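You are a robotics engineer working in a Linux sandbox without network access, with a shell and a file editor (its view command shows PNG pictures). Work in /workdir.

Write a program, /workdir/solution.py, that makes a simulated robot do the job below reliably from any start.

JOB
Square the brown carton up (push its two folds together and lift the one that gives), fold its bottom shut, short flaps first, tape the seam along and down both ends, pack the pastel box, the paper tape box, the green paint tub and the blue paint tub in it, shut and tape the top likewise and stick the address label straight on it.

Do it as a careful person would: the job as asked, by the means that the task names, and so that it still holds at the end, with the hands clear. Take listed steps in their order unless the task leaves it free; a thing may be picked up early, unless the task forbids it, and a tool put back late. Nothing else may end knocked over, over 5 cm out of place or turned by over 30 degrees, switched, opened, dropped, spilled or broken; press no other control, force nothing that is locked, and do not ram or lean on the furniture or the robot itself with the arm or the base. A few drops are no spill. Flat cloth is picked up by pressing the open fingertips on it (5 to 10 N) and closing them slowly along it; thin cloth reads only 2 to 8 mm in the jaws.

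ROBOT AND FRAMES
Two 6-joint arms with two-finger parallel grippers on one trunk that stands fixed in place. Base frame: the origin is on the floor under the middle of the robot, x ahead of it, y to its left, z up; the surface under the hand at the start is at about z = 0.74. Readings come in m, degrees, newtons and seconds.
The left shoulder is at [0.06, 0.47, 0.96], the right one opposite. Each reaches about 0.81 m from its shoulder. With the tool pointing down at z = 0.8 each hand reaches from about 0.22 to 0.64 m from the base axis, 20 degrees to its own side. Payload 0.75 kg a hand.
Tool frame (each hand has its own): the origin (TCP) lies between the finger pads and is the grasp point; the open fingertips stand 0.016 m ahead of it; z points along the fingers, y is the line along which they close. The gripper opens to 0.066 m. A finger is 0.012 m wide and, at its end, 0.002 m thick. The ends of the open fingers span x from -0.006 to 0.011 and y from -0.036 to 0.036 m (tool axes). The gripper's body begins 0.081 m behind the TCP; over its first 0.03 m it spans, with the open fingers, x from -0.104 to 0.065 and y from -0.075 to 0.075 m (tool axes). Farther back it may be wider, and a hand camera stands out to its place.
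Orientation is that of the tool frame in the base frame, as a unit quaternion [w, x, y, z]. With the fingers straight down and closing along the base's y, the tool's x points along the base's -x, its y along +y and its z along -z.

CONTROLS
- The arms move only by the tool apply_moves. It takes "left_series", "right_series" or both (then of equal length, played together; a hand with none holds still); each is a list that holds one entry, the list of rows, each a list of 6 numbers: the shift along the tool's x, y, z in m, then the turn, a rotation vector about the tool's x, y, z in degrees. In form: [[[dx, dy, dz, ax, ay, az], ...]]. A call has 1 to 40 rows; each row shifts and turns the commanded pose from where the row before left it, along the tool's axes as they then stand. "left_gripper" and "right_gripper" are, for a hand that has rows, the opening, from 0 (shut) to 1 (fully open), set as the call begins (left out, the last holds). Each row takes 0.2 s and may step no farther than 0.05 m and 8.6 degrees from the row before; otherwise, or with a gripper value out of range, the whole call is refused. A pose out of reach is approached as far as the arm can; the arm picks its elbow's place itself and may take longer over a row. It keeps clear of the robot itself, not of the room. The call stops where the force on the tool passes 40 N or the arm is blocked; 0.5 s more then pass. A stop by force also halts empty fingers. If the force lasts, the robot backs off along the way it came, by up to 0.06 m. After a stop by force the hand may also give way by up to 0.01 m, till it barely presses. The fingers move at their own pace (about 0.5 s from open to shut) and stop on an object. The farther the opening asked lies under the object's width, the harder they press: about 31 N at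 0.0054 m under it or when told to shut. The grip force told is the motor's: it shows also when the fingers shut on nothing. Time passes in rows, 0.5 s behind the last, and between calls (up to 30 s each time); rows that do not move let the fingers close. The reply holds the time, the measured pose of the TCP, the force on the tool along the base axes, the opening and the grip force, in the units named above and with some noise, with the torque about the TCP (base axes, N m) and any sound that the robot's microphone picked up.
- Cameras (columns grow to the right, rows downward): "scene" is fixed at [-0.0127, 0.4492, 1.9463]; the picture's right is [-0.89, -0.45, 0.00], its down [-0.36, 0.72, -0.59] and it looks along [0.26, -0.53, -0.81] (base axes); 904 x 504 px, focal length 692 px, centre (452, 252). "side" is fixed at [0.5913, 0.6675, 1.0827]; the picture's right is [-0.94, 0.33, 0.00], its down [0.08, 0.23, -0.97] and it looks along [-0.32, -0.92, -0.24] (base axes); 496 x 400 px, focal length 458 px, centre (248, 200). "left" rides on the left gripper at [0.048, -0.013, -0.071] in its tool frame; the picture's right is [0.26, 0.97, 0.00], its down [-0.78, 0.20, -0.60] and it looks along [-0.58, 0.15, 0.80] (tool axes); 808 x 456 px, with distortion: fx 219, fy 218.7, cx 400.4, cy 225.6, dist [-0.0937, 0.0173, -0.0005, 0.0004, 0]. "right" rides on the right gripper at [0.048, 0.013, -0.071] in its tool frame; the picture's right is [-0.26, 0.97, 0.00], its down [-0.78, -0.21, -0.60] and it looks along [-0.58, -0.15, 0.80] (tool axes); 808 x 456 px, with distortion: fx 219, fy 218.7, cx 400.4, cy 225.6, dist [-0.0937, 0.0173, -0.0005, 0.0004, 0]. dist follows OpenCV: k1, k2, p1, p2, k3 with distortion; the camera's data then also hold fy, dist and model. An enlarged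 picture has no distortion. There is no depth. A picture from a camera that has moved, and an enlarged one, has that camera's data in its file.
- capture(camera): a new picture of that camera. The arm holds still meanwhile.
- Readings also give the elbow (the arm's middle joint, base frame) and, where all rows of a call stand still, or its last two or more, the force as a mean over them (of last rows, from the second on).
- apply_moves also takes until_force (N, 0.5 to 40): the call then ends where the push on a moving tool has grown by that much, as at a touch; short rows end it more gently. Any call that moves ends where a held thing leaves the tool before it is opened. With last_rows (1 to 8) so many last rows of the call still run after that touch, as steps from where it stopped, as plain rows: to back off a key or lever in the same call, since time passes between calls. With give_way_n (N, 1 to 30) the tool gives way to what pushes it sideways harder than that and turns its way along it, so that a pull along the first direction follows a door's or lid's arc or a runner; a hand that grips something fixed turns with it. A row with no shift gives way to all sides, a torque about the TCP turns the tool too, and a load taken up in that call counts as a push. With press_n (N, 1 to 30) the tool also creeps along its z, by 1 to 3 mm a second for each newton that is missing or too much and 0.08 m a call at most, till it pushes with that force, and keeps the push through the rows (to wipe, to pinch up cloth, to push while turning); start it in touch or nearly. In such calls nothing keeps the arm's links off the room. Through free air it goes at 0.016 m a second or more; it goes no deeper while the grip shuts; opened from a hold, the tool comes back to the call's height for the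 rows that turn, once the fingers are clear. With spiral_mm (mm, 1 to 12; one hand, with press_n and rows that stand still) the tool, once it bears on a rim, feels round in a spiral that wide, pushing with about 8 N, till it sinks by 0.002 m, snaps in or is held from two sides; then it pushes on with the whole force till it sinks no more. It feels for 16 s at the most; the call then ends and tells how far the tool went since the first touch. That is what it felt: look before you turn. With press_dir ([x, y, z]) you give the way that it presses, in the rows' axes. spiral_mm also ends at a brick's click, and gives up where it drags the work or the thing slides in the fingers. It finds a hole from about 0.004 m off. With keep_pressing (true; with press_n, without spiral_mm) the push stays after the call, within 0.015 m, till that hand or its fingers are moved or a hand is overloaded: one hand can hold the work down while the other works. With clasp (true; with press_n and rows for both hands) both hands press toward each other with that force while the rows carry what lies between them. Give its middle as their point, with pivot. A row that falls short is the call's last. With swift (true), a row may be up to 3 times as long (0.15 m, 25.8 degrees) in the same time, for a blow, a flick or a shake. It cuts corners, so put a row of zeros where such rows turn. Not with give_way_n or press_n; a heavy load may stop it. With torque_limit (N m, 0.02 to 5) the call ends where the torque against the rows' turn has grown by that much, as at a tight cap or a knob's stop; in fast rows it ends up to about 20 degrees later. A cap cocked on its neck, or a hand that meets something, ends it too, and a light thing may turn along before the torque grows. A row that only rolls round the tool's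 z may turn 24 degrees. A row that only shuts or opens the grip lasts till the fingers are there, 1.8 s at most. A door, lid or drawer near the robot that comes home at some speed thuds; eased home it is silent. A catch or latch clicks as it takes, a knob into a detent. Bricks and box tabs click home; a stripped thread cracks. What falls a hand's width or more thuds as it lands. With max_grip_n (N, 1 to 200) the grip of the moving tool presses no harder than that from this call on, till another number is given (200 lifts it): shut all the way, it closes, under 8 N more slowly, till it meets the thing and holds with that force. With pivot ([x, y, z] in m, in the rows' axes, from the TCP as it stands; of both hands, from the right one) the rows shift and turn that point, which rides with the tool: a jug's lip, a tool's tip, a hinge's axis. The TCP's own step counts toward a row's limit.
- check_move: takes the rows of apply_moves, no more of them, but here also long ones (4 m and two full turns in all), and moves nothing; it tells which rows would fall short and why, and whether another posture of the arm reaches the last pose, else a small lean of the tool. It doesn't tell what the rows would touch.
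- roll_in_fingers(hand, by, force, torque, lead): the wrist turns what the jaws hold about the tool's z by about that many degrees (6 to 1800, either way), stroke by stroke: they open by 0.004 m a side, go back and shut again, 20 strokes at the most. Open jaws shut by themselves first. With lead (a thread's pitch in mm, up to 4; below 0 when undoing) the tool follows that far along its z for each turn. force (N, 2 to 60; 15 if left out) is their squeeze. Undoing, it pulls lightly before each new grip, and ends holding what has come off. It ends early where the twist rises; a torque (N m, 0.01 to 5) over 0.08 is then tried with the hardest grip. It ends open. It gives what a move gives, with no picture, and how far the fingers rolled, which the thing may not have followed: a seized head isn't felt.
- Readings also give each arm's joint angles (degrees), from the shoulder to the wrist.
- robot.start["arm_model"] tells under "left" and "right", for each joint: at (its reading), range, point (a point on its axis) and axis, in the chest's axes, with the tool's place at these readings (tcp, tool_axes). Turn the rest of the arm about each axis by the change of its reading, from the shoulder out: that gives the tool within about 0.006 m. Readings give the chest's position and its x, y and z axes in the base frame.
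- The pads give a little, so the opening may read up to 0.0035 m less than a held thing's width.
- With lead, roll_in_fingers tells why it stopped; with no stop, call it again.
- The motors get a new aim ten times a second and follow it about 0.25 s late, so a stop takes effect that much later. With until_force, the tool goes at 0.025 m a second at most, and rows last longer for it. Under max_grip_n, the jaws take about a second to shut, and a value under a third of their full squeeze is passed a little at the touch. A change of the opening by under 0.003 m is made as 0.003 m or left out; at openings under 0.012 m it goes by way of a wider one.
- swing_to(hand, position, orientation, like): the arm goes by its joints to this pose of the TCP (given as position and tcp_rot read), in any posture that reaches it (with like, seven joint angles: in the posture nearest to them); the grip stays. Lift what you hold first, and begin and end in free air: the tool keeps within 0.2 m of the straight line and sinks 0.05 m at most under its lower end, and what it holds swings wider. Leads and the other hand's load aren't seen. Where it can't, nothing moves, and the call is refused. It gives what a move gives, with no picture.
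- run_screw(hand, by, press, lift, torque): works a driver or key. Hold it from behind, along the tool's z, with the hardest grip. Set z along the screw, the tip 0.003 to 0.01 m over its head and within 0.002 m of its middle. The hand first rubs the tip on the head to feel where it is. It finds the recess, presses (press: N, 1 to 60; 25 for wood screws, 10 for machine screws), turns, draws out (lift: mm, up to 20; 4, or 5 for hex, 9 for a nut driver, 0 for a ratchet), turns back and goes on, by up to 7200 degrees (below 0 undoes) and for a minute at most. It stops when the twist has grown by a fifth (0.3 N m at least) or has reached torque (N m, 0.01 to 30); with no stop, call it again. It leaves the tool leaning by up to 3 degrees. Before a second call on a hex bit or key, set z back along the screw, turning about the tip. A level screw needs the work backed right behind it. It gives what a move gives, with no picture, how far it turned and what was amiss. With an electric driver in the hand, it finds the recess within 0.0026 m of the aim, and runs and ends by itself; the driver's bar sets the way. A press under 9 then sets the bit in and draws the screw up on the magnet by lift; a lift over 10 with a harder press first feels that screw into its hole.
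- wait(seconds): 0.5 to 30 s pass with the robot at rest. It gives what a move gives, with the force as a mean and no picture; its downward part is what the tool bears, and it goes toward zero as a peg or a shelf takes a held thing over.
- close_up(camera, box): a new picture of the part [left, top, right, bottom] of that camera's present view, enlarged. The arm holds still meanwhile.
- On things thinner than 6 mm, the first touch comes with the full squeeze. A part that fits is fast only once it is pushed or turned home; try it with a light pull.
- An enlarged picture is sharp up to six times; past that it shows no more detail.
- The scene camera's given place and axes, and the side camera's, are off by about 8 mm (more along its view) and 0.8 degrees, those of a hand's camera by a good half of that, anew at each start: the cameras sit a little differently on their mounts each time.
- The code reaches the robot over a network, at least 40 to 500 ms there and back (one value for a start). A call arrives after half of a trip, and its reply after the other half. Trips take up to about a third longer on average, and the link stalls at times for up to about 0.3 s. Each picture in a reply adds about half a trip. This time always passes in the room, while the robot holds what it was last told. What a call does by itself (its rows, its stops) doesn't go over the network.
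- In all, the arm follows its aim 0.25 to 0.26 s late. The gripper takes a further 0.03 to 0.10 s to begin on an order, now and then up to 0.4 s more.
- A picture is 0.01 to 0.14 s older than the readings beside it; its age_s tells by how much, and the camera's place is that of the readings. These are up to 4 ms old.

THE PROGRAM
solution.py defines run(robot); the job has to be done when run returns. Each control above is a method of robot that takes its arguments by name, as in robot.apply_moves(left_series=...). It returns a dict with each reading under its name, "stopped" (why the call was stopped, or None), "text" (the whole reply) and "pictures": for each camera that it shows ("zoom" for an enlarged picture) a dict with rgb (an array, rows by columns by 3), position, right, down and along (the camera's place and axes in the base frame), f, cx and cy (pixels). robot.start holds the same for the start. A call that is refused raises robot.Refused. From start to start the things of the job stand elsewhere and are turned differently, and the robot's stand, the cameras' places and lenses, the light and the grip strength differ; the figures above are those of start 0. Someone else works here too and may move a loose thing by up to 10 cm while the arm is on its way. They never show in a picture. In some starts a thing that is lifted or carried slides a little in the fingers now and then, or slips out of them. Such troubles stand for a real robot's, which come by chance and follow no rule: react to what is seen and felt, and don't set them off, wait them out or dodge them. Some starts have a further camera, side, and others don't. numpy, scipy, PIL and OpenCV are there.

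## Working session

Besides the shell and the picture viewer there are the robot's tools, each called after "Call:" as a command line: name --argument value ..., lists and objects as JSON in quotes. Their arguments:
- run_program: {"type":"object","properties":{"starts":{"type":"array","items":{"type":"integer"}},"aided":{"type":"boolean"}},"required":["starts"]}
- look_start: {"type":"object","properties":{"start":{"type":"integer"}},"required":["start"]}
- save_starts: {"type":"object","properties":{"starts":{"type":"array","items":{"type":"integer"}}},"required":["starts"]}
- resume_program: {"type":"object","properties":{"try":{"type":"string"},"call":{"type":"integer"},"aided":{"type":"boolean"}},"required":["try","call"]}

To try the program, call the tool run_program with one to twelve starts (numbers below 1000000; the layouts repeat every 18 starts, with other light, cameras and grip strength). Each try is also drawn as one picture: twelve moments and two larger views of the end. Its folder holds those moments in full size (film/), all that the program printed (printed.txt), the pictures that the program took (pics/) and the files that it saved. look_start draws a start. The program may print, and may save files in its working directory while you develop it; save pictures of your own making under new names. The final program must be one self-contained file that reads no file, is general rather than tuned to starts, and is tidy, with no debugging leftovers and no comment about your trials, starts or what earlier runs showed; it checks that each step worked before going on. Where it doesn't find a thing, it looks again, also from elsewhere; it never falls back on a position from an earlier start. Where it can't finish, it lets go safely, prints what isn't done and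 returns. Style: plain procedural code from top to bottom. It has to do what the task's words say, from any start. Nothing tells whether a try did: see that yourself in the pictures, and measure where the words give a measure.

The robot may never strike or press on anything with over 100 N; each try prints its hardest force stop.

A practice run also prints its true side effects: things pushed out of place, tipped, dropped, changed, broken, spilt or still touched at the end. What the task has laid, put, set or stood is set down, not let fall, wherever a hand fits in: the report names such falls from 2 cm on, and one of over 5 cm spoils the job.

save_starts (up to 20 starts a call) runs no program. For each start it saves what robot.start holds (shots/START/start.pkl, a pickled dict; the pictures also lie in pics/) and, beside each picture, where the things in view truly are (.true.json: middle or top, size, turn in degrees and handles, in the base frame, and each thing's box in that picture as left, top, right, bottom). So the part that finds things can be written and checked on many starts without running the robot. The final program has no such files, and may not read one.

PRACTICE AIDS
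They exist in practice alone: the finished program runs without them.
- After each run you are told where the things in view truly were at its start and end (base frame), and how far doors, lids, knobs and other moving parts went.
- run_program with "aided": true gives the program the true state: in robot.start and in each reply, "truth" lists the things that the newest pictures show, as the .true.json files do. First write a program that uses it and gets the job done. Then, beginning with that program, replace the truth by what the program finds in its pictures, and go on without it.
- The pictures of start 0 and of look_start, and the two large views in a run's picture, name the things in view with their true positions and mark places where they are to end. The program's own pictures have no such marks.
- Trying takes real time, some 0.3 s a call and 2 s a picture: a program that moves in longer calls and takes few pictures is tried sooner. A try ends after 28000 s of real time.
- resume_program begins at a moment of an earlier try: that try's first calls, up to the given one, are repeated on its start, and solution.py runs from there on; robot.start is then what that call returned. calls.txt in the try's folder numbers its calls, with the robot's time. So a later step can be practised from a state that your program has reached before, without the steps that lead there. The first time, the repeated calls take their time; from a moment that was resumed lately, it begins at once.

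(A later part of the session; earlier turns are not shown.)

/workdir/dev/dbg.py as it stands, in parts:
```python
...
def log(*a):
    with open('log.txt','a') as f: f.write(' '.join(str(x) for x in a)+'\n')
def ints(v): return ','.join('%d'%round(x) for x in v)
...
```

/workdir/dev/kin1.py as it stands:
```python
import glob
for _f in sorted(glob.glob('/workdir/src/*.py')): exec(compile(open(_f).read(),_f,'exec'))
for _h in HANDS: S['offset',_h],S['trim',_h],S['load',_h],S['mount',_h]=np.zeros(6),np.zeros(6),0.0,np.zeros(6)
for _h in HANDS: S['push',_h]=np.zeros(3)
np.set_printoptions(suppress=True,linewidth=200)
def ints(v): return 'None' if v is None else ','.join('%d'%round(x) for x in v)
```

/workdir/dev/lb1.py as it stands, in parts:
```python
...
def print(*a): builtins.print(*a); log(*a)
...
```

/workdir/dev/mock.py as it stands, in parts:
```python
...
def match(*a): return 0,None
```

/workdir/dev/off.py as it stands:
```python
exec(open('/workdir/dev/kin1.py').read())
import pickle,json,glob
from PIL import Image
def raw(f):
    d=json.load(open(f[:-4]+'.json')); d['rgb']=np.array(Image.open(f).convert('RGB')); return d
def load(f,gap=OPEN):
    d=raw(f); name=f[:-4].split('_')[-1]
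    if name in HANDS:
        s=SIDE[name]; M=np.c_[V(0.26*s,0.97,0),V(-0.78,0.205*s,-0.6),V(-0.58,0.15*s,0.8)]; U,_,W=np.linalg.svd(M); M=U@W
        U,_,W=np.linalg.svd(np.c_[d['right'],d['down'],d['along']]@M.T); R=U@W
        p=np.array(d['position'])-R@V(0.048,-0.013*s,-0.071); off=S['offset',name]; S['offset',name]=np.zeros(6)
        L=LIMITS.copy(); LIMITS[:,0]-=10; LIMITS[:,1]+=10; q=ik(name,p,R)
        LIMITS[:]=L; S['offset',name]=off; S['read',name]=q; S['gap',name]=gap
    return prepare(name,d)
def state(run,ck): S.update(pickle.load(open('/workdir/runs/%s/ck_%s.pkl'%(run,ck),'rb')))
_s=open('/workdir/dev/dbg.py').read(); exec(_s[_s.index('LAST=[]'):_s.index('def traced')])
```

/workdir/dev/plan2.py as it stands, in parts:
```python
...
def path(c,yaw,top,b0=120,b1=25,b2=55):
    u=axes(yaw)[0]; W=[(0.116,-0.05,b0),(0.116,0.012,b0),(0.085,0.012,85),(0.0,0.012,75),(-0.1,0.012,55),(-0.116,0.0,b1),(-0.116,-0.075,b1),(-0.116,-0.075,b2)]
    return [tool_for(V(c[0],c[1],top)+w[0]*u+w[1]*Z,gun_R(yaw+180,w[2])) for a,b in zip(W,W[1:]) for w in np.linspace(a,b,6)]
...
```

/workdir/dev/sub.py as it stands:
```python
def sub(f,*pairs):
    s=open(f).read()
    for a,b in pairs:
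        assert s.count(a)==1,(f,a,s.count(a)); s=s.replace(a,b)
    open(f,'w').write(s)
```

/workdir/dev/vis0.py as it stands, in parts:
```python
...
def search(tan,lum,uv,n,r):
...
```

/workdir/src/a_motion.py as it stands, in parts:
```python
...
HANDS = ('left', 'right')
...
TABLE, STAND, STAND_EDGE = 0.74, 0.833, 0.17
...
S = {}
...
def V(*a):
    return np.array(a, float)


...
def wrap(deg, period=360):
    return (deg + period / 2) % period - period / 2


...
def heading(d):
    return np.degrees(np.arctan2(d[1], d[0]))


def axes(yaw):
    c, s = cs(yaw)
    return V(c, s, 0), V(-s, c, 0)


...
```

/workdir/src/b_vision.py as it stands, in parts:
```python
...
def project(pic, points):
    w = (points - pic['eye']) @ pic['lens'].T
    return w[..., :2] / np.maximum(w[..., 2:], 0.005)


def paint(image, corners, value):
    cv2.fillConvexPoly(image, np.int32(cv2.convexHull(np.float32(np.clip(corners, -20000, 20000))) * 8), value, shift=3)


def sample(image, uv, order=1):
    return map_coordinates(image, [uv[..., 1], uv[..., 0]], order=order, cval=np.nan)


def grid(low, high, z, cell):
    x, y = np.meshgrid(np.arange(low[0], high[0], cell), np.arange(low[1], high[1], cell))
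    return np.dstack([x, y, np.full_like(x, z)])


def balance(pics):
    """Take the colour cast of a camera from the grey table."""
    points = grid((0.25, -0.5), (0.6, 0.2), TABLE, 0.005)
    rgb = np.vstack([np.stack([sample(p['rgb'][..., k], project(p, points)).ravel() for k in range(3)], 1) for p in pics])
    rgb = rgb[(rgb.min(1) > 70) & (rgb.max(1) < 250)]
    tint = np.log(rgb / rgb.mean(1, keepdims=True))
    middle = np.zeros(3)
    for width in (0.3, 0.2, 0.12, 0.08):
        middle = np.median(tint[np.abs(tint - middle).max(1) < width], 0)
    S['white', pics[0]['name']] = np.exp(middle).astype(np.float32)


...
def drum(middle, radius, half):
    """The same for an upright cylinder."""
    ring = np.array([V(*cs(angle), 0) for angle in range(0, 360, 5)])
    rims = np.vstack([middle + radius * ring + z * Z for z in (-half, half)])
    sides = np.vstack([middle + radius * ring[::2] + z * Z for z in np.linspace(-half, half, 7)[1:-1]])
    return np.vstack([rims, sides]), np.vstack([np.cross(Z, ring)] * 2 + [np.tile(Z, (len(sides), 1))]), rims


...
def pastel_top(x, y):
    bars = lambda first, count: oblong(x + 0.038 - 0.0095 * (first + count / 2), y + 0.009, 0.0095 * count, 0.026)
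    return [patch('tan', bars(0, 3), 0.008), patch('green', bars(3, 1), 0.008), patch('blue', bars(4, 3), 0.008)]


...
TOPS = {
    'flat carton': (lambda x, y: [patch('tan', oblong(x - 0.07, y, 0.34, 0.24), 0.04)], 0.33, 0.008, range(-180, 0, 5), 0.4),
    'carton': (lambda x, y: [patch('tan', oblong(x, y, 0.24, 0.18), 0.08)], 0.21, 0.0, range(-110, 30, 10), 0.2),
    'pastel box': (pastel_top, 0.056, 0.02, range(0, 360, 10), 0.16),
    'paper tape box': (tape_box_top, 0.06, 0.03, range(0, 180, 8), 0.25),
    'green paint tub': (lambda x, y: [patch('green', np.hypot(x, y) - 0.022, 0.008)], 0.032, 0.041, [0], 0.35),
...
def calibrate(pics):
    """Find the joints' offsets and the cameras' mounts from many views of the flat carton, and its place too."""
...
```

View /workdir/pics/a.png

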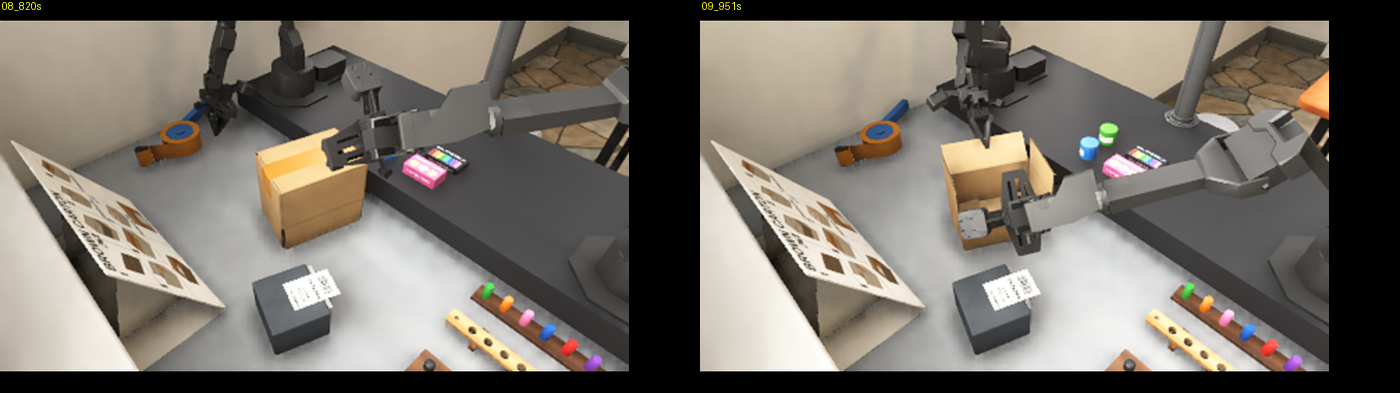

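```bash
cd /workdir && awk '/== 5/,/== 6/' runs/098_start117/log.txt | grep -v "see_hang -> True" | cut -c1-130
```

```text
== 5 tape the bottom
 250   match tape gun 0.66 471,-488,18 err 0,-2,1
 255 >> apply_moves stopped in row 9 (right hand): the held thing left the tool; the commanded pose is now the measured 
       T blue tape gun 472,-493,769 yaw 16.0 tilt 0 [0.74, 0.798]
 265   match tape gun 0.67 473,-495,17 err 1,-2,1
 271   fit 0.78 -61,-15 -0.0 50.9
        hang -61,-15,-8 50.9
 274   fit 0.80 310,-125 -15.2 88.1 55.8 48.5
 274 see_carton 95 52 -> [55.752, 48.492]
 286    roll 130,-45,110 - lag 1,0,0 g 21.8 true 136,6,-53 pry 1 sw -2 box -3,5
 287   fit 0.74 -63,-15 -0.0 53.4
        hang -63,-15,-8 53.4
 288    roll 130,-45,110 - lag 1,0,-1 g 21.8 true 139,-4,-53 pry 1 sw 0 box -3,5
 293    roll 90,-31,110 - lag 7,-4,-3 g 22.1 true 116,-6,-48 pry 3 sw 0 box -4,5
 294    roll 86,-29,110 R lag 7,-4,-4 g 22.4 true 116,-5,-48 pry 5 sw -0 box -5,5
 295    roll 86,-11,110 - lag 6,-4,1 g 22.4 true 115,-6,-25 pry 5 sw 0 box -5,5
 296    roll 82,-9,110 R lag 7,-5,2 g 22.4 true 115,-7,-24 pry 5 sw 0 box -5,5
 297    roll 82,7,110 R lag 7,-5,0 g 22.4 true 115,-5,-9 pry 5 sw -0 box -5,5
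 298    roll 94,26,95 - lag 0,0,-3 g 21.8 true 105,-1,15 pry 2 sw 0 box -5,6
 299   fit 0.45 -64,-17 -0.0 53.8
        hang -64,-15,-8 53.8
 300    roll 94,26,95 - lag -1,-1,1 g 21.8 true 104,-3,20 pry 2 sw 0 box -5,6
 301    roll 67,12,87 R lag 11,-5,-9 g 22.7 true 116,-7,-6 pry 6 sw -1 box -7,4
 302    roll 40,3,82 - lag 14,-6,-8 g 25.3 true 116,-10,-8 pry 10 sw 0 box -11,1
 303    roll 67,24,87 - lag -1,-1,2 g 21.8 true 70,3,17 pry -1 sw -2 box -5,5
 304   fit 0.40 -69,-13 -0.0 55.3
        hang -69,-15,-10 55.3
 305    roll 67,24,87 - lag -1,0,2 g 21.8 true 67,0,24 pry -1 sw -0 box -5,5
 308 >> apply_moves  heard: snap, rip, rip
 308    roll 40,0,82 SRR lag 0,-2,12 g 21.8 true 49,-9,12 pry 1 sw 2 box -2,6
 312 >> apply_moves  heard: snap
 312 lay_tape -> False
       B taped 309,-119,861 yaw -15 tilt 90 lw 87.2 | B l94 r99 f90 b91 | T l? r? f? b2
       gun in tool 47,-16,52 tilt 88 [0.976, 1.309]
       T blue tape gun 466,-489,769 yaw 18.0 tilt 0 [0.74, 0.798]
 324   fit 0.59 308,-122 -14.4 87.0 76.6 86.0
 324 see_carton 95 90 -> [76.593, 85.964]
 326   match tape gun 0.68 466,-491,18 err 0,-2,0
 332 >> apply_moves stopped in row 10 (right hand): the held thing left the tool; the commanded pose is now the measured
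       T blue tape gun 468,-496,769 yaw 17.0 tilt 0 [0.74, 0.798]
 342   match tape gun 0.68 468,-498,17 err 0,-2,0
 348   fit 0.82 -63,-16 -0.0 51.6
        hang -63,-15,-8 51.6
 351   fit 0.70 308,-123 -14.7 87.7 60.1 80.0
 351 see_carton 95 52 -> [60.066, 80.016]
 361    roll 130,-45,110 - lag 0,-1,0 g 21.8 true 135,-6,-51 pry 1 sw 1 box -1,5
 362   fit 0.66 -62,-15 -0.0 51.3
        hang -62,-15,-9 51.3
 363    roll 130,-45,110 - lag 0,0,0 g 21.8 true 135,-3,-50 pry 1 sw 0 box -1,6
 364    roll 90,-31,110 - lag 7,-4,-4 g 22.1 true 117,-6,-49 pry 4 sw 0 box -2,5
 365    roll 86,-29,110 R lag 8,-4,-4 g 22.4 true 116,-3,-48 pry 5 sw -1 box -2,5
 366    roll 86,-11,110 - lag 7,-5,0 g 22.4 true 118,-5,-28 pry 5 sw -0 box -2,5
 367    roll 82,-9,110 R lag 9,-5,-5 g 22.7 true 117,-4,-32 pry 6 sw -0 box -3,5
 368    roll 82,7,110 - lag 8,-5,-2 g 22.7 true 117,-4,-12 pry 6 sw -0 box -3,5
 369    roll 78,9,110 R lag 10,-5,-6 g 22.7 true 117,-6,-16 pry 7 sw -0 box -3,4
 370    roll 94,26,95 - lag 2,0,-4 g 21.8 true 103,2,15 pry 1 sw -1 box -3,5
 371   fit 0.43 -65,-17 -0.0 52.3
        hang -65,-15,-9 52.3
 372    roll 94,26,95 - lag 1,-1,1 g 21.8 true 105,-2,21 pry 2 sw 0 box -3,5
 373    roll 67,12,87 RR lag 2,-1,1 g 21.8 true 73,-3,11 pry 0 sw 0 box -2,6
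 374    roll 40,12,82 RR lag 1,-2,1 g 21.8 true 45,-6,11 pry 0 sw 1 box -2,6
 382    roll 12,12,78 R lag 0,-1,1 g 21.8 true 18,-3,11 pry 1 sw 1 box -2,5
 383    roll -16,12,73 RR lag 1,-2,0 g 21.8 true -10,-5,11 pry 0 sw 1 box -2,5
 384    roll -44,12,67 RR lag 1,-2,0 g 21.8 true -36,-5,12 pry 1 sw 0 box -2,5
 385    roll -72,12,58 R lag 2,-2,-2 g 21.8 true -59,-5,12 pry 1 sw 0 box -2,4
 386    roll -100,10,50 RR lag 1,-1,-2 g 21.8 true -88,-4,12 pry 1 sw 0 box -2,4
 387    roll -112,8,48 - lag 2,-2,-1 g 21.8 true -98,-4,13 pry 2 sw 0 box -2,4
 388    roll -135,-14,36 - lag 0,-2,-5 g 21.8 true -135,-4,-22 pry -1 sw -0 box -2,4
 389   fit 0.57 -66,-15 -0.0 53.1
        hang -66,-15,-9 53.1
 390    roll -135,-14,36 - lag 0,-1,-3 g 21.8 true -133,-6,-17 pry 0 sw 1 box -2,4
 393    roll -106,-19,36 - lag -2,-1,-3 g 22.4 true -115,2,-31 pry -3 sw -1 box -2,4
 394    roll -102,-16,36 - lag -3,-1,-2 g 22.4 true -115,3,-31 pry -4 sw -1 box -2,4
 395    roll -98,-13,36 - lag -4,-1,-1 g 22.7 true -116,8,-31 pry -5 sw -2 box -2,4
 396    roll -94,-11,36 R lag -5,-1,-2 g 23.0 true -116,7,-31 pry -6 sw -1 box -2,4
 397    roll -92,-35,36 R lag -5,-1,-1 g 23.0 true -116,4,-55 pry -6 sw -1 box -1,4
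 398 >> apply_moves  heard: snap
 398    roll -92,-35,44 S lag -4,-1,-3 g 23.0 true -117,5,-53 pry -6 sw -1 box 0,3
 399    roll -150,-30,44 - lag 1,-1,-1 g 23.0 true -165,1,-42 pry -6 sw -0 box 0,3
 403 lay_tape -> True
       B taped 308,-120,861 yaw -15 tilt 90 lw 87.3 | B l94 r99 f90 b91 | T l? r? f? b0
       gun in tool 44,-11,53 tilt 91 [0.972, 1.302]
       T blue tape gun 468,-488,769 yaw 18.0 tilt 0 [0.74, 0.798]
 415   fit 0.60 308,-122 -14.4 87.7 69.7 85.7
 415 see_carton 95 90 -> [69.706, 85.685]
 417   match tape gun 0.68 469,-490,19 err 1,-2,1
 424   fit 0.80 -60,-15 -0.0 51.2
        hang -60,-15,-8 51.2
 427   fit 0.67 308,-123 -14.5 88.0 59.8 82.8
 427 see_carton 95 52 -> [59.812, 82.81]
 435    roll 130,-45,110 - lag 0,-1,-1 g 21.8 true 135,-4,-52 pry 1 sw -0 box -1,4
 436   fit 0.69 -60,-15 -0.0 51.0
        hang -60,-15,-9 51.0
 437    roll 130,-45,110 - lag 1,-1,-3 g 21.8 true 136,-3,-54 pry 0 sw -0 box -1,4
 442    roll 90,-31,110 - lag 6,-4,-1 g 22.7 true 118,6,-54 pry 6 sw -3 box -2,4
 443    roll 86,-29,110 - lag 7,-5,0 g 22.7 true 116,5,-52 pry 6 sw -3 box -3,3
 444    roll 82,-27,110 - lag 8,-6,-1 g 22.7 true 118,3,-51 pry 6 sw -3 box -3,3
 445    roll 78,-25,110 - lag 10,-7,-1 g 23.0 true 116,2,-50 pry 6 sw -3 box -4,3
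 446    roll 74,-23,110 R lag 10,-7,0 g 23.0 true 117,4,-49 pry 7 sw -3 box -4,3
 447    roll 74,-5,110 R lag 9,-7,1 g 23.0 true 117,3,-31 pry 7 sw -3 box -5,2
 448    roll 74,11,110 R lag 9,-7,2 g 23.0 true 117,2,-15 pry 7 sw -2 box -6,2
 449    roll 94,26,95 - lag 2,-3,0 g 21.8 true 108,13,12 pry 2 sw -4 box -3,3
 450   fit 0.67 -68,-18 -0.0 55.2
        hang -68,-15,-10 55.2
 451    roll 94,26,95 - lag -2,-1,1 g 21.8 true 101,1,21 pry 2 sw -0 box -3,3
 456    roll 67,12,87 RR lag 0,-2,2 g 21.8 true 72,-3,11 pry 0 sw 1 box -2,5
 457    roll 40,12,82 RR lag 0,-3,2 g 21.8 true 46,-5,12 pry 1 sw 1 box -2,5
 465    roll 12,12,78 R lag 1,-3,1 g 21.8 true 18,-5,11 pry 1 sw 1 box -2,4
 466    roll -16,12,73 RR lag 1,-4,1 g 21.8 true -10,-5,11 pry 0 sw 1 box -2,4
 467    roll -44,12,67 RR lag 0,-4,1 g 21.8 true -40,-7,12 pry 1 sw 1 box -1,3
 468    roll -72,12,58 R lag 1,-3,0 g 21.8 true -64,-5,12 pry 1 sw 1 box -1,3
 469    roll -100,12,50 RR lag 2,-3,0 g 21.8 true -91,-5,13 pry 1 sw 1 box -1,3
 470    roll -112,11,48 - lag -1,-4,-6 g 21.8 true -114,-9,2 pry -0 sw 1 box -1,3
 471    roll -135,-14,36 - lag 1,-4,-1 g 21.8 true -135,-7,-19 pry -0 sw 1 box -1,3
 472   fit 0.40 -69,-14 -0.0 54.8
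        hang -69,-15,-10 54.8
 473    roll -135,-14,36 - lag 0,-3,-1 g 21.8 true -136,-3,-18 pry 0 sw 0 box -1,3
 477    roll -106,-19,36 - lag -2,-1,-2 g 22.4 true -114,4,-30 pry -3 sw -1 box -1,3
 478    roll -102,-16,36 - lag -3,0,-1 g 22.4 true -116,6,-30 pry -4 sw -1 box -1,3
 479    roll -98,-13,36 - lag -4,-1,0 g 22.7 true -116,8,-28 pry -5 sw -2 box -1,3
 480    roll -94,-11,36 R lag -5,0,-1 g 23.0 true -115,5,-29 pry -6 sw -1 box -1,3
 481    roll -92,-35,36 R lag -6,-2,-1 g 23.0 true -115,4,-55 pry -6 sw -1 box -1,3
 482 >> apply_moves  heard: snap
 482    roll -92,-35,44 S lag -5,0,-3 g 23.0 true -116,3,-53 pry -6 sw -0 box -1,3
 483    roll -150,-30,44 - lag 1,0,0 g 23.0 true -163,3,-42 pry -6 sw -1 box -1,3
 487 lay_tape -> True
       B taped 308,-120,861 yaw -15 tilt 90 lw 87.3 | B l94 r99 f90 b91 | T l? r? f? b0
       gun in tool 45,-15,58 tilt 92 [0.971, 1.303]
       T blue tape gun 471,-488,769 yaw 19.0 tilt 0 [0.74, 0.798]
 499   fit 0.72 306,-122 -14.1 87.7 84.2 85.4
 499 see_carton 95 90 -> [84.187, 85.391]
       B  308,-120,861 yaw -15 tilt 90 lw 87.3 | B l94 r99 f90 b91 | T l1 r? f0 b?
MARK 6 499 t 1253
== 6 turn the carton over
```

```bash
cd /workdir && awk '/== 10/,/== 11/' runs/098_start114/log.txt | grep "roll\|hang " | grep -v "see_hang" | cut -c1-110; echo; awk '/== 10/,/== 11/' runs/098_start115/log.txt | grep "roll\|hang " | grep -v "see_hang" | cut -c1-110 | tail -14; cat dev/lids.py dev/tails.py
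```

```text
        hang -56,-15,-7 51.5
 532    roll 130,-45,110 - lag -2,1,0 g 21.8 true 133,2,-49 pry 1 sw 0 box -6,1
        hang -55,-15,-7 51.7
 534    roll 130,-45,110 - lag -2,1,0 g 21.8 true 134,2,-51 pry 1 sw -0 box -6,1
 536    roll 90,-31,110 RSRSR lag 7,-3,1 g 22.1 true 117,0,-47 pry 4 sw -0 box -6,1
 537    roll 90,-13,110 - lag 7,-3,2 g 22.1 true 116,1,-27 pry 3 sw -1 box -6,1
 538    roll 86,-11,110 R lag 9,-3,0 g 22.1 true 116,0,-28 pry 4 sw -0 box -6,1
 539    roll 86,5,110 R lag 8,-3,0 g 22.1 true 117,1,-13 pry 4 sw -0 box -6,1
 540    roll 94,26,95 - lag 1,1,-2 g 21.8 true 105,2,15 pry 2 sw -0 box -6,1
        hang -59,-15,-6 51.3
 542    roll 94,26,95 - lag 2,1,0 g 21.8 true 105,4,21 pry 2 sw -1 box -6,1
 545    roll 67,12,87 RR lag 0,-1,3 g 21.8 true 73,-3,11 pry 1 sw 1 box -6,1
 546    roll 40,12,82 RR lag 1,0,2 g 21.8 true 49,-3,11 pry 1 sw 1 box -6,2
 556    roll 12,12,78 R lag 0,-1,2 g 21.8 true 20,-3,11 pry 1 sw 0 box -7,2
 557    roll -16,12,73 R lag 1,-1,2 g 21.8 true -8,-2,11 pry 1 sw -0 box -7,2
 558    roll -44,12,67 RR lag -1,-1,1 g 21.8 true -38,-5,12 pry 1 sw 1 box -7,2
 559    roll -72,12,58 RR lag 1,-2,0 g 21.8 true -63,-5,12 pry 1 sw -0 box -7,2
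 560    roll -100,12,50 R lag 0,-2,0 g 21.8 true -92,-5,12 pry 1 sw -0 box -7,2
 561    roll -112,12,48 - lag -2,-2,-5 g 21.8 true -111,-7,4 pry 0 sw 0 box -7,2
 562    roll -135,-14,36 - lag -1,-1,0 g 21.8 true -133,-7,-17 pry 1 sw 0 box -7,2
        hang -62,-15,-3 48.2
 564    roll -135,-14,36 - lag -1,-1,-1 g 21.8 true -134,3,-17 pry 1 sw -3 box -7,2
 567    roll -106,-19,36 - lag -4,-3,0 g 22.1 true -114,4,-26 pry -2 sw -3 box -7,2
 568    roll -102,-16,36 R lag -5,-3,0 g 22.1 true -114,7,-26 pry -3 sw -3 box -7,2
 569    roll -100,-41,36 R lag -5,-2,1 g 22.4 true -114,8,-50 pry -3 sw -4 box -7,2
 570    roll -100,-41,44 SRS lag -4,-1,0 g 22.4 true -114,11,-50 pry -3 sw -4 box -7,2
 571    roll -150,-36,44 - lag 0,0,0 g 22.4 true -157,9,-42 pry -4 sw -4 box -7,2

 572    roll -44,12,67 RR lag 2,-1,0 g 21.6 true -35,-9,12 pry 1 sw 1 box -1,3
 573    roll -72,12,58 RR lag 1,-2,-1 g 21.6 true -62,-10,13 pry 1 sw 1 box -1,3
 574    roll -100,11,50 R lag 1,-2,-1 g 21.6 true -90,-10,12 pry 1 sw 1 box -1,3
 575    roll -112,10,48 - lag -2,-3,-6 g 21.6 true -111,-13,3 pry 1 sw 1 box -1,3
 576    roll -135,-14,36 - lag 1,-2,0 g 21.6 true -131,-11,-16 pry 1 sw 1 box -1,3
        hang -60,-15,-7 50.4
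 578    roll -135,-14,36 - lag -1,-1,-1 g 21.6 true -133,-4,-16 pry 1 sw -1 box -1,3
 581    roll -106,-19,36 - lag -4,-2,-1 g 22.1 true -115,-1,-28 pry -2 sw -1 box -1,3
 582    roll -102,-16,36 - lag -5,-2,-1 g 22.4 true -114,4,-27 pry -4 sw -2 box -1,3
 583    roll -98,-13,36 - lag -6,-1,0 g 22.7 true -114,6,-27 pry -5 sw -3 box -1,3
 584    roll -94,-11,36 R lag -8,-1,-1 g 22.7 true -115,7,-27 pry -5 sw -2 box -1,3
 585    roll -92,-35,36 R lag -8,-2,0 g 22.7 true -115,5,-52 pry -5 sw -2 box -1,3
 586    roll -92,-35,44 SRSRS lag -8,-2,0 g 23.0 true -116,4,-49 pry -5 sw -2 box -1,3
 587    roll -150,-30,44 - lag 0,-1,0 g 22.7 true -159,2,-39 pry -5 sw -2 box -1,3
import sys
exec(open('/workdir/dev/off.py').read())
ims=[]
for run in sys.argv[1:]:
    try: state(run,'12')
    except Exception: state(run,'11')
    f=sorted(glob.glob('/workdir/runs/%s/pics/*_right.png'%run))[-1]
    pic=load(f); c,yaw,u,v=frame()
    a,b=np.meshgrid(np.arange(-0.12,0.12,0.0006),np.arange(-0.085,0.085,0.0006))
    im=np.clip(cv2.remap(pic['rgb'],np.float32(project(pic,c+LID*Z+a[...,None]*u-b[...,None]*v)),None,cv2.INTER_LINEAR),0,255).astype(np.uint8).copy()
    cv2.putText(im,run,(2,12),0,0.45,(255,0,0),1); ims.append(im)
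while len(ims)%3: ims.append(0*ims[0])
cv2.imwrite('/workdir/pics/a.png',np.vstack([np.hstack(ims[k:k+3]) for k in range(0,len(ims),3)])[...,::-1])
import sys
exec(open('/workdir/dev/off.py').read())
rows=[]
for run in sys.argv[1:]:
    fs=sorted(glob.glob('/workdir/runs/%s/pics/*_zoom.png'%run)); ims=[]
    for f,ck in ((fs[0],'6'),(fs[-1],'12')):
        try: state(run,ck)
        except Exception: continue
        d=raw(f); mount=S['mount','scene']
        K=np.array([[d['f'],0,d['cx']],[0,d['f'],d['cy']],[0,0,1]]); pic=dict(name='scene',K=K,told=(np.array(d['position']),np.c_[d['right'],d['down'],d['along']])); place(pic)
        c,yaw,u,v=frame()
        a,b=np.meshgrid(np.arange(-0.075,0.075,0.001),np.arange(-0.02,0.11,0.001))
        im=cv2.remap(d['rgb'],np.float32(project(pic,c+LID*Z-0.1036*u-a[...,None]*v-b[...,None]*Z)),None,cv2.INTER_LINEAR).astype(np.float32)
        im=np.clip(im*200/np.percentile(im[40:110,10:140,0],60),0,255).astype(np.uint8).copy()
        for k in range(11): cv2.line(im,(0,20+10*k),(8 if k%5 else 20,20+10*k),(255,0,0),1)
        cv2.putText(im,run[:3]+' '+run[9:]+' '+ck,(2,12),0,0.4,(255,0,0),1); ims.append(im)
    rows+=ims+[0*rows[0] if rows else 0*ims[0]]*(2-len(ims))
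while len(rows)%8: rows.append(0*rows[0])
cv2.imwrite('/workdir/pics/a.png',np.vstack([np.hstack(rows[k:k+8]) for k in range(0,len(rows),8)])[...,::-1])
```

```bash
cd /workdir && rm -f pics/a.png; python3 dev/tails.py 098_start108 098_start110 098_start112 098_start113 098_start114 098_start115 098_start117 098_start122 098_start123; cp pics/a.png pics/b.png; python3 dev/lids.py 098_start114 098_start115 098_start117; python3 - <<'E'
import cv2,numpy as np
a,b=cv2.imread('/workdir/pics/a.png'),cv2.imread('/workdir/pics/b.png')
w=max(a.shape[1],b.shape[1]); p=lambda i:np.pad(i,((0,0),(0,w-i.shape[1]),(0,0)))
cv2.imwrite('/workdir/pics/a.png',np.vstack([p(b),p(a)]))
E
```

```text
(no output)
```

View /workdir/pics/a.png

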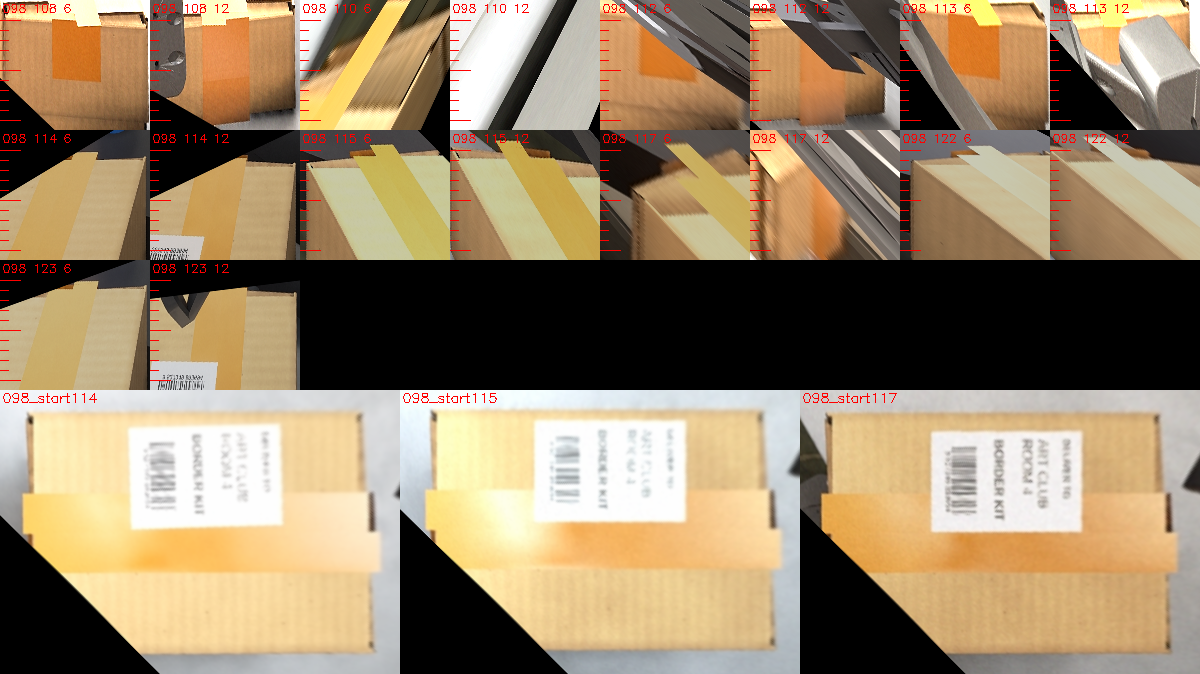

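```bash
cd /workdir && cat > dev/bal.py <<'E'
import sys
exec(open('/workdir/dev/off.py').read())
def tints(pics,points):
    rgb = np.vstack([np.stack([sample(p['rgb'][..., k], project(p, points)).ravel() for k in range(3)], 1) for p in pics])
    rgb = rgb[(rgb.min(1) > 70) & (rgb.max(1) < 250)]
    return np.log(rgb / rgb.mean(1, keepdims=True))
def seek(tint,middle,widths):
    for width in widths: middle = np.median(tint[np.abs(tint - middle).max(1) < width], 0)
    return middle
for run in sys.argv[1:]:
    for h in HANDS: S['offset',h]=np.zeros(6); S['mount',h]=np.zeros(6)
    S['mount','scene']=np.zeros(6)
    o=[]
    for name in HANDS+('scene',):
        fs=sorted(glob.glob('/workdir/runs/%s/pics/*_%s.png'%(run,name)))[1:7 if name in HANDS else 2]
        pics=[load(f) for f in fs]
        t=tints(pics,grid((0.25, -0.5), (0.6, 0.2), TABLE, 0.005))
        old=seek(t,np.zeros(3),(0.3,0.2,0.12,0.08))
        # the bluer of the two big groups: the carton is redder than the table under any cast
        warm=t[:,0]-t[:,2]
        new=seek(t,np.median(t[warm<np.percentile(warm,40)],0),(0.12,0.08))
        o.append('%s %s|%s %.2f'%(name[0],ints(old*100),ints(new*100),np.mean(np.abs(t-new).max(1)<0.08)))
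    print(run,'   '.join(o))
E
python3 dev/bal.py $(ls runs | grep -E "^09[58]_")
```

```text
095_start36 l 1,-1,0|1,-1,0 0.59   r -1,0,1|-1,0,1 0.55   s -3,0,3|-3,0,3 0.61
095_start38 l 9,-2,-9|9,-2,-9 0.59   r 7,-1,-7|7,-1,-7 0.65   s 2,1,-2|2,1,-2 0.81
095_start44 l -2,0,2|-2,0,2 0.74   r 1,0,-2|1,0,-2 0.74   s 0,1,-1|0,1,-1 0.76
095_start48 l 2,1,-3|2,1,-3 0.62   r 1,1,-2|1,1,-2 0.59   s 6,0,-6|6,0,-6 0.65
095_start55 l 1,1,-3|1,1,-3 0.63   r -2,1,1|-2,1,1 0.59   s 4,0,-4|4,0,-4 0.68
095_start57 l 1,0,-1|1,0,-1 0.54   r 0,0,0|0,0,0 0.53   s -3,0,4|-3,0,4 0.78
095_start65 l 0,0,0|0,0,0 0.53   r 2,0,-2|2,0,-2 0.57   s 0,-1,1|0,-1,1 0.60
095_start66 l 0,1,-1|0,1,-1 0.64   r 0,-1,1|0,-1,1 0.61   s 3,-1,-2|3,-1,-2 0.65
095_start71 l -1,2,-1|-1,2,-1 0.55   r -1,1,1|-1,1,1 0.53   s 1,0,-1|1,0,-1 0.60
095_start87 l 5,-1,-3|5,-1,-3 0.67   r 1,0,-1|1,0,-1 0.54   s 2,2,-4|2,2,-4 0.64
098_start108 l -3,1,2|-3,1,2 0.58   r -1,-1,2|-1,-1,2 0.57   s 1,-1,0|1,-1,0 0.62
098_start110 l -1,0,0|-1,0,0 0.55   r -3,1,2|-3,1,2 0.56   s -1,1,0|-1,1,0 0.78
098_start112 l -2,0,2|-2,0,2 0.53   r 5,-1,-4|5,-1,-4 0.54   s 1,0,-1|1,0,-1 0.60
098_start113 l 2,1,-3|2,1,-3 0.53   r 1,1,-2|1,1,-2 0.53   s 2,1,-3|2,1,-3 0.61
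098_start114 l -5,0,5|-5,0,5 0.55   r -1,0,1|-1,0,1 0.60   s 0,0,0|0,0,0 0.58
098_start115 l 1,0,0|1,0,0 0.53   r -4,0,3|-4,0,3 0.49   s -1,0,1|-1,0,1 0.69
098_start117 l 2,0,-2|2,0,-2 0.49   r 2,0,-2|2,0,-2 0.52   s 3,0,-3|3,0,-3 0.58
098_start118 l 2,-1,-1|2,-1,-1 0.54   r 4,-1,-3|4,-1,-3 0.54   s -3,1,3|-3,1,3 0.60
098_start121 l 2,0,-2|2,0,-2 0.56   r 0,1,-1|0,1,-1 0.55   s 1,0,-1|1,0,-1 0.65
098_start122 l -5,0,5|-5,0,5 0.50   r -3,-1,4|-3,-1,4 0.45   s -3,-1,3|-3,-1,3 0.48
098_start123 l -3,-1,5|-3,-1,5 0.59   r -3,0,3|-3,0,3 0.54   s -3,0,3|-3,0,3 0.64
098_start124 l -1,0,1|-1,0,1 0.54   r 7,8,-17|-18,3,13 0.44   s -8,0,7|-8,0,7 0.62
```

```bash
cd /workdir && python3 - <<'E'
import sys; sys.path.insert(0,'dev')
from sub import sub
sub('src/b_vision.py',
('''    """Take the colour cast of a camera from the grey table."""''','''    """Take the colour cast of a camera from the grey table, which is bluer than the carton in any light."""'''),
('''    middle = np.zeros(3)
    for width in (0.3, 0.2, 0.12, 0.08):
''','''    warmth = tint[:, 0] - tint[:, 2]
    middle = np.median(tint[warmth <= np.percentile(warmth, 40)], 0)
    for width in (0.12, 0.08):
'''))
E
cat > dev/t30.py <<'E'
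import sys
exec(open('/workdir/dev/off.py').read())
for run in sys.argv[1:]:
    for h in HANDS: S['offset',h]=np.zeros(6); S['mount',h]=np.zeros(6)
    S['mount','scene']=np.zeros(6); pics=[]
    for name in ('scene',)+HANDS:
        pics+=[load(f) for f in sorted(glob.glob('/workdir/runs/%s/pics/*_%s.png'%(run,name)))[1:7 if name in HANDS else 2]]
    print(run,calibrate(pics),[S['offset',h].round(1) for h in HANDS],[S['mount',h].round(1) for h in HANDS+('scene',)])
    state(run,'1'); print('   was',[S['offset',h].round(1) for h in HANDS],[S['mount',h].round(1) for h in HANDS+('scene',)])
E
python3 dev/t30.py 098_start124; cat runs/098_start118/log.txt | cut -c1-150 | head -50
```

```text
098_start124 (array([  0.37358118,  -0.2193257 , -74.91593644]), np.float64(0.9691189827429609)) [array([ 0.2, -0.2, -0. ,  0. ,  1.4,  1.3]), array([-0.2,  0.3,  0.4, -0.2,  1.1,  0.4])] [array([-0.5,  0.3, -0. , -6.4,  1.2,  7. ]), array([-0.1,  0.7,  0. , -7.9, -2.4, -1.4]), array([-0.4, -0.4, -0.4,  3.9, -0.3, -7.1])]
   was [array([-2. , -0.2,  0. ,  0. ,  1.4,  1.3]), array([ 5.2,  8.8,  2.6, -0.6, -5.6, -1.3])] [array([-0.4,  0.3, -0. , -6.4,  1.4,  8. ]), array([ 0. ,  0.1, -0. ,  0.3, -3.3,  4.6]), array([-0.6, -0.3,  1.6,  3.3, -9.8, -9.8])]
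== 0 look the table over
MARK 1 36 t 91
== 1 set the goods aside
  39   match tape gun 0.49 438,-466,5 err -4,-2,1
  41   match tape gun 0.65 437,-468,4 err -5,-4,0
  48   match pastel box 0.23 453,50,60 err -3,-5,-2
  48   match green paint tub 0.51 258,41,0 err -1,-2,0
  48   match blue paint tub 0.52 264,194,0 err -5,-4,0
 107   match pastel box 0.05 446,55,67 err -10,0,5
 107 !! find ['left', 'pastel box', 0] False
       T pastel box 456,55,750 yaw 62.0 tilt 0 [0.74, 0.76]
 117   match pastel box 0.22 453,53,60 err -3,-2,-2
 119   match pastel box 0.01 523,127,30 err 67,72,-32
 119 !! find ['left', 'pastel box', 1] False
       T pastel box 456,55,750 yaw 62.0 tilt 0 [0.74, 0.76]
 129   match pastel box 0.23 453,53,60 err -3,-2,-2
 131   match pastel box 0.14 448,52,70 err -8,-3,8
 131 !! find ['left', 'pastel box', 2] False
       T pastel box 456,55,750 yaw 62.0 tilt 0 [0.74, 0.76]
 141   match pastel box 0.13 453,53,60 err -3,-2,-2
 143   match pastel box 0.02 576,138,238 err 120,83,-4
 143 !! find ['left', 'pastel box', 3] False
       T pastel box 456,55,750 yaw 62.0 tilt 0 [0.74, 0.76]
 155   match pastel box 0.09 448,53,68 err -8,-2,6
 155 !! find ['left', 'pastel box', 4] False
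       T pastel box 456,55,750 yaw 62.0 tilt 0 [0.74, 0.76]
 165   match pastel box 0.18 453,53,60 err -3,-2,-2
 167   match pastel box 0.15 453,52,60 err -3,-3,-2
 167 !! find ['left', 'pastel box', 5] False
       T pastel box 456,55,750 yaw 62.0 tilt 0 [0.74, 0.76]
 177   match pastel box 0.18 453,53,60 err -3,-2,-2
 179   match pastel box 0.05 446,54,70 err -10,-1,8
 179 !! find ['left', 'pastel box', 6] False
       T pastel box 456,55,750 yaw 62.0 tilt 0 [0.74, 0.76]
 191   match pastel box 0.02 356,-12,88 err -100,-67,26
 191 !! find ['left', 'pastel box', 7] False
       T pastel box 456,55,750 yaw 62.0 tilt 0 [0.74, 0.76]
 201   match pastel box 0.19 453,53,60 err -3,-2,-2
Stopped, as the pastel box could not be taken. Not done: set the goods aside; square the carton up; stand it bottom up; fold the bottom shut; tape the
END call 203 t 350
```

```bash
cd /workdir && cat > dev/past.py <<'E'
import sys,re
exec(open('/workdir/dev/off.py').read())
run=sys.argv[1]; at=V(*map(float,sys.argv[2].split(','))); ims=[]; state(run,'1')
for f in sorted(glob.glob('/workdir/runs/%s/pics/*_*.png'%run))[17:]:
    if 'zoom' in f or 'side' in f: continue
    pic=load(f); u,v=axes(at[2])
    a,b=np.meshgrid(np.arange(-0.06,0.06,0.0008),np.arange(-0.04,0.04,0.0008))
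    uv=np.float32(project(pic,V(at[0]/1000,at[1]/1000,0.76)+a[...,None]*u-b[...,None]*v))
    if cv2.remap(pic['free'],uv,None,cv2.INTER_LINEAR).mean()<0.7: continue
    im=np.clip(cv2.remap(pic['rgb'],uv,None,cv2.INTER_LINEAR),0,255).astype(np.uint8).copy()
    d=pic['eye']-V(at[0]/1000,at[1]/1000,0.76)
    cv2.putText(im,'%s %d %d %d'%(f.split('/')[-1][:5],1000*np.linalg.norm(d),heading(d),np.degrees(np.arccos(d[2]/np.linalg.norm(d)))),(2,10),0,0.38,(255,0,0),1); ims.append(im)
ims=ims[:40]
while len(ims)%8: ims.append(0*ims[0])
cv2.imwrite('/workdir/pics/a.png',np.vstack([np.hstack(ims[k:k+8]) for k in range(0,len(ims),8)])[...,::-1])
E
rm -f pics/a.png; python3 dev/past.py 098_start118 453,53,62
```

```text
(no output)
```

View /workdir/pics/a.png

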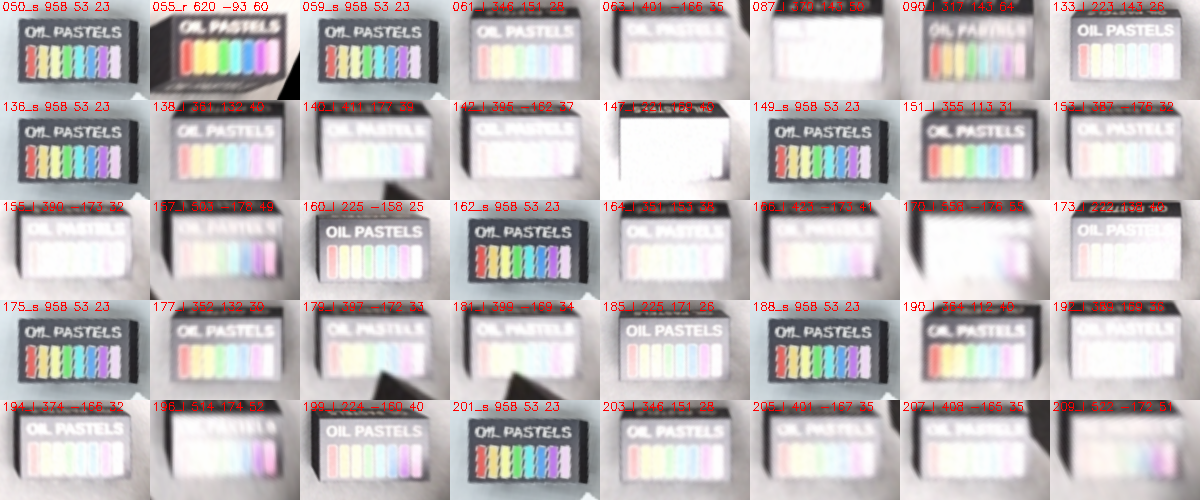

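```bash
cd /workdir && cat > dev/past2.py <<'E'
import sys,re
exec(open('/workdir/dev/off.py').read())
_shade=shade
def shade(pic,kind):
    if kind.startswith('faint') and kind not in pic:
        white = S['white', pic['name']]
        r, g, b = np.minimum(pic['rgb'] / white, 250 / white.max()).transpose(2, 0, 1)
        pic[kind]=np.clip({'faint tan':(r-b-3)/25,'faint green':(g-np.maximum(r,b)-1)/15,'faint blue':(b-r-np.maximum(g-b,0)-2)/20}[kind],0,1)
    return _shade(pic,kind)
old=TOPS['pastel box']
new=(lambda x,y:[('faint '+k,a,b) for k,a,b in pastel_top(x,y)],)+old[1:]
for run in sys.argv[1:]:
    state(run,'1'); L=open('/workdir/runs/%s/log.txt'%run).read()
    m=re.search(r'match pastel box \S+ (\S+) err (\S+)',L)
    if not m: continue
    at=V(*map(float,m.group(1).split(','))); at[:2]/=1000
    fs=[f for f in sorted(glob.glob('/workdir/runs/%s/pics/*_*.png'%run))[17:60] if 'left' in f or 'right' in f]; o=[]
    for f in fs:
        pic=load(f); P=V(*at[:2],0.76)
        if np.linalg.norm(pic['eye']-P)>0.26 or not sample(pic['free'],project(pic,P[None]))[0]>0.5: continue
        r=[]
        for T in (old,new):
            TOPS['pastel box']=T
            s,p=match([pic],'pastel box',TABLE,at[:2]-0.12,at[:2]+0.12,T[3],0.003)
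            s,p=match([pic],'pastel box',TABLE,p[:2]-0.008,p[:2]+0.008,p[2]+np.arange(-8,9,2),0.001)
            e=np.linalg.norm(p[:2]-at[:2])*1000
            r.append('%d%s'%(s*100,'x' if e>15 else '(%d,%d)'%(e,wrap(p[2]-at[2]))))
        o.append('/'.join(r))
    print(run[2:],' '.join(o[:9]),flush=True)
E
python3 dev/past2.py 098_start118 095_start38 098_start114 098_start121 098_start122 098_start123 098_start110 095_start57 095_start66 098_start112
```

```text
8_start118 4(8,10)/13(8,10) 1x/1x 14(5,10)/32(4,8) 1x/2x 8(5,8)/22(4,6) 14(2,0)/37(2,0)
5_start38 17(2,6)/36(2,6) 4(5,-10)/12(4,-8) 7(0,2)/20(0,2) 44(1,4)/67(1,4) 34(1,2)/46(1,2) 1(2,-2)/2(9,-8) 29(1,2)/58(1,2) 42(1,4)/57(1,2)
8_start121 
8_start112 
```

```bash
cd /workdir && cat > dev/past3.py <<'E'
s=open('/workdir/dev/past2.py').read(); exec(s[:s.index('for run in')])
for run in sys.argv[1:]:
    state(run,'1'); fs=[f for f in sorted(glob.glob('/workdir/runs/%s/pics/*_*.png'%run))[17:40] if 'left' in f or 'right' in f]; o=[]
    first=[load(f) for f in sorted(glob.glob('/workdir/runs/%s/pics/*_*.png'%run))[17:24] if 'side' not in f and 'zoom' not in f]
    TOPS['pastel box']=old; at=match(first,'pastel box',TABLE,(0.17,-0.35),(0.68,0.3),old[3],0.003)[1]
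    best=np.zeros(2)
    for f in fs[::2]:
        pic=load(f); P=V(*at[:2],0.76); paint(pic['free'],project(pic,drum(P,0.06,0.01)[2]),0)
        for k,T in enumerate((old,new)):
            TOPS['pastel box']=T
            best[k]=max(best[k],match([pic],'pastel box',TABLE,(0.17,-0.3),(0.6,0.3),range(0,360,15),0.003)[0])
    print(run[2:],best.round(2),flush=True)
E
python3 dev/past3.py 098_start118 095_start38 098_start114 098_start121 098_start122 098_start123 098_start110 095_start57 095_start66 098_start112
```

```text
8_start118 [0.09 0.19]
5_start38 [0.07 0.13]
8_start114 [0.1  0.18]
8_start121 [0.1 0.2]
8_start122 [0.1 0.2]
8_start123 [0.1  0.22]
8_start110 [0.08 0.16]
5_start57 [0.1  0.17]
5_start66 [0.14 0.28]
8_start112 [0.11 0.25]
```

```bash
cd /workdir && grep -B3 -A1 '!!' runs/098_start{114,121,122,123,108,110,112,113,115,117}/log.txt | sed 's/runs.098_start//; s/.log.txt//' | cut -c1-140 | head -70
```

```text
114-  49   match paper tape box 0.27 419,76,80 err 3,-2,0
114-  49   match address label 0.61 558,80,-90 err 3,-5,2
114-  79 >> apply_moves stopped in row 4 (left hand): the held thing left the tool; the commanded pose is now the measured o
114:  83 !! grasp ['left', 'blue paint tub', 0] False
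114-       T blue paint tub 378,175,760 yaw -26.0 tilt 0 [0.74, 0.781]
114-  88   match blue paint tub 0.03 356,163,0 err -52,-104,0
114:  89 !! grasp ['left', 'blue paint tub', 1] False
114-       T blue paint tub 408,267,760 yaw -29.0 tilt 0 [0.74, 0.781]
--
121-  41   match tape gun 0.67 373,-514,-5 err -1,1,1
121-  48   match paper tape box 0.36 455,199,144 err -3,1,-4
121-  53   match green paint tub 0.40 351,153,0 err -23,4,0
121:  54 !! grasp ['left', 'green paint tub', 0] False
121-       T green paint tub 374,149,760 yaw 86.0 tilt 0 [0.74, 0.781]
--
122-  50   match green paint tub 0.49 357,65,0 err -2,7,0
122-  50   match address label 0.63 561,56,-96 err -2,6,0
122-  83 >> apply_moves stopped in row 7 (left hand): the held thing left the tool; the commanded pose is now the measured o heard: thud
122:  87 !! grasp ['left', 'blue paint tub', 0] False
122-       T blue paint tub 291,148,760 yaw 138.0 tilt 0 [0.74, 0.781]
--
123-  50   match paper tape box 0.30 398,85,136 err 4,2,-5
123-  50   match blue paint tub 0.46 282,143,0 err 3,2,0
123-  55   match green paint tub 0.00 285,6,0 err 50,78,0
123:  56 !! grasp ['left', 'green paint tub', 0] False
123-       T green paint tub 235,-72,760 yaw -23.0 tilt 0 [0.74, 0.781]
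```

```bash
cd /workdir && grep -B4 -A6 "would meet" runs/098_start112/log.txt | cut -c1-200; grep -l "would meet\|out of reach" runs/09[1258]_*/log.txt
```

```text
 325 see_carton 95 90 -> [89.323, 93.078]
       B  312,-124,861 yaw -19 tilt 90 lw 88.8 | B l101 r100 f91 b91 | T l0 r? f0 b?
MARK 6 325 t 871
== 6 turn the carton over
 329 >> apply_moves  right hand out of reach, approached as far as the arm can: row 3 (row 3: the arm would meet the robot's body; 
 347   fit 0.84 305,-129 0.2 91.3 2.6 3.4
 347 see_carton 0 0 -> [2.562, 3.439]
       B  308,-129,792 yaw -180 tilt 90 lw 88.8 | B l? r98 f? b91 | T l0 r0 f0 b1
MARK 7 347 t 936
== 7 open its top wide
 366   fit 0.82 341,-133 -26.4 91.9 -47.5 -47.5
runs/091_start55/log.txt
runs/098_start112/log.txt
runs/098_start121/log.txt
```

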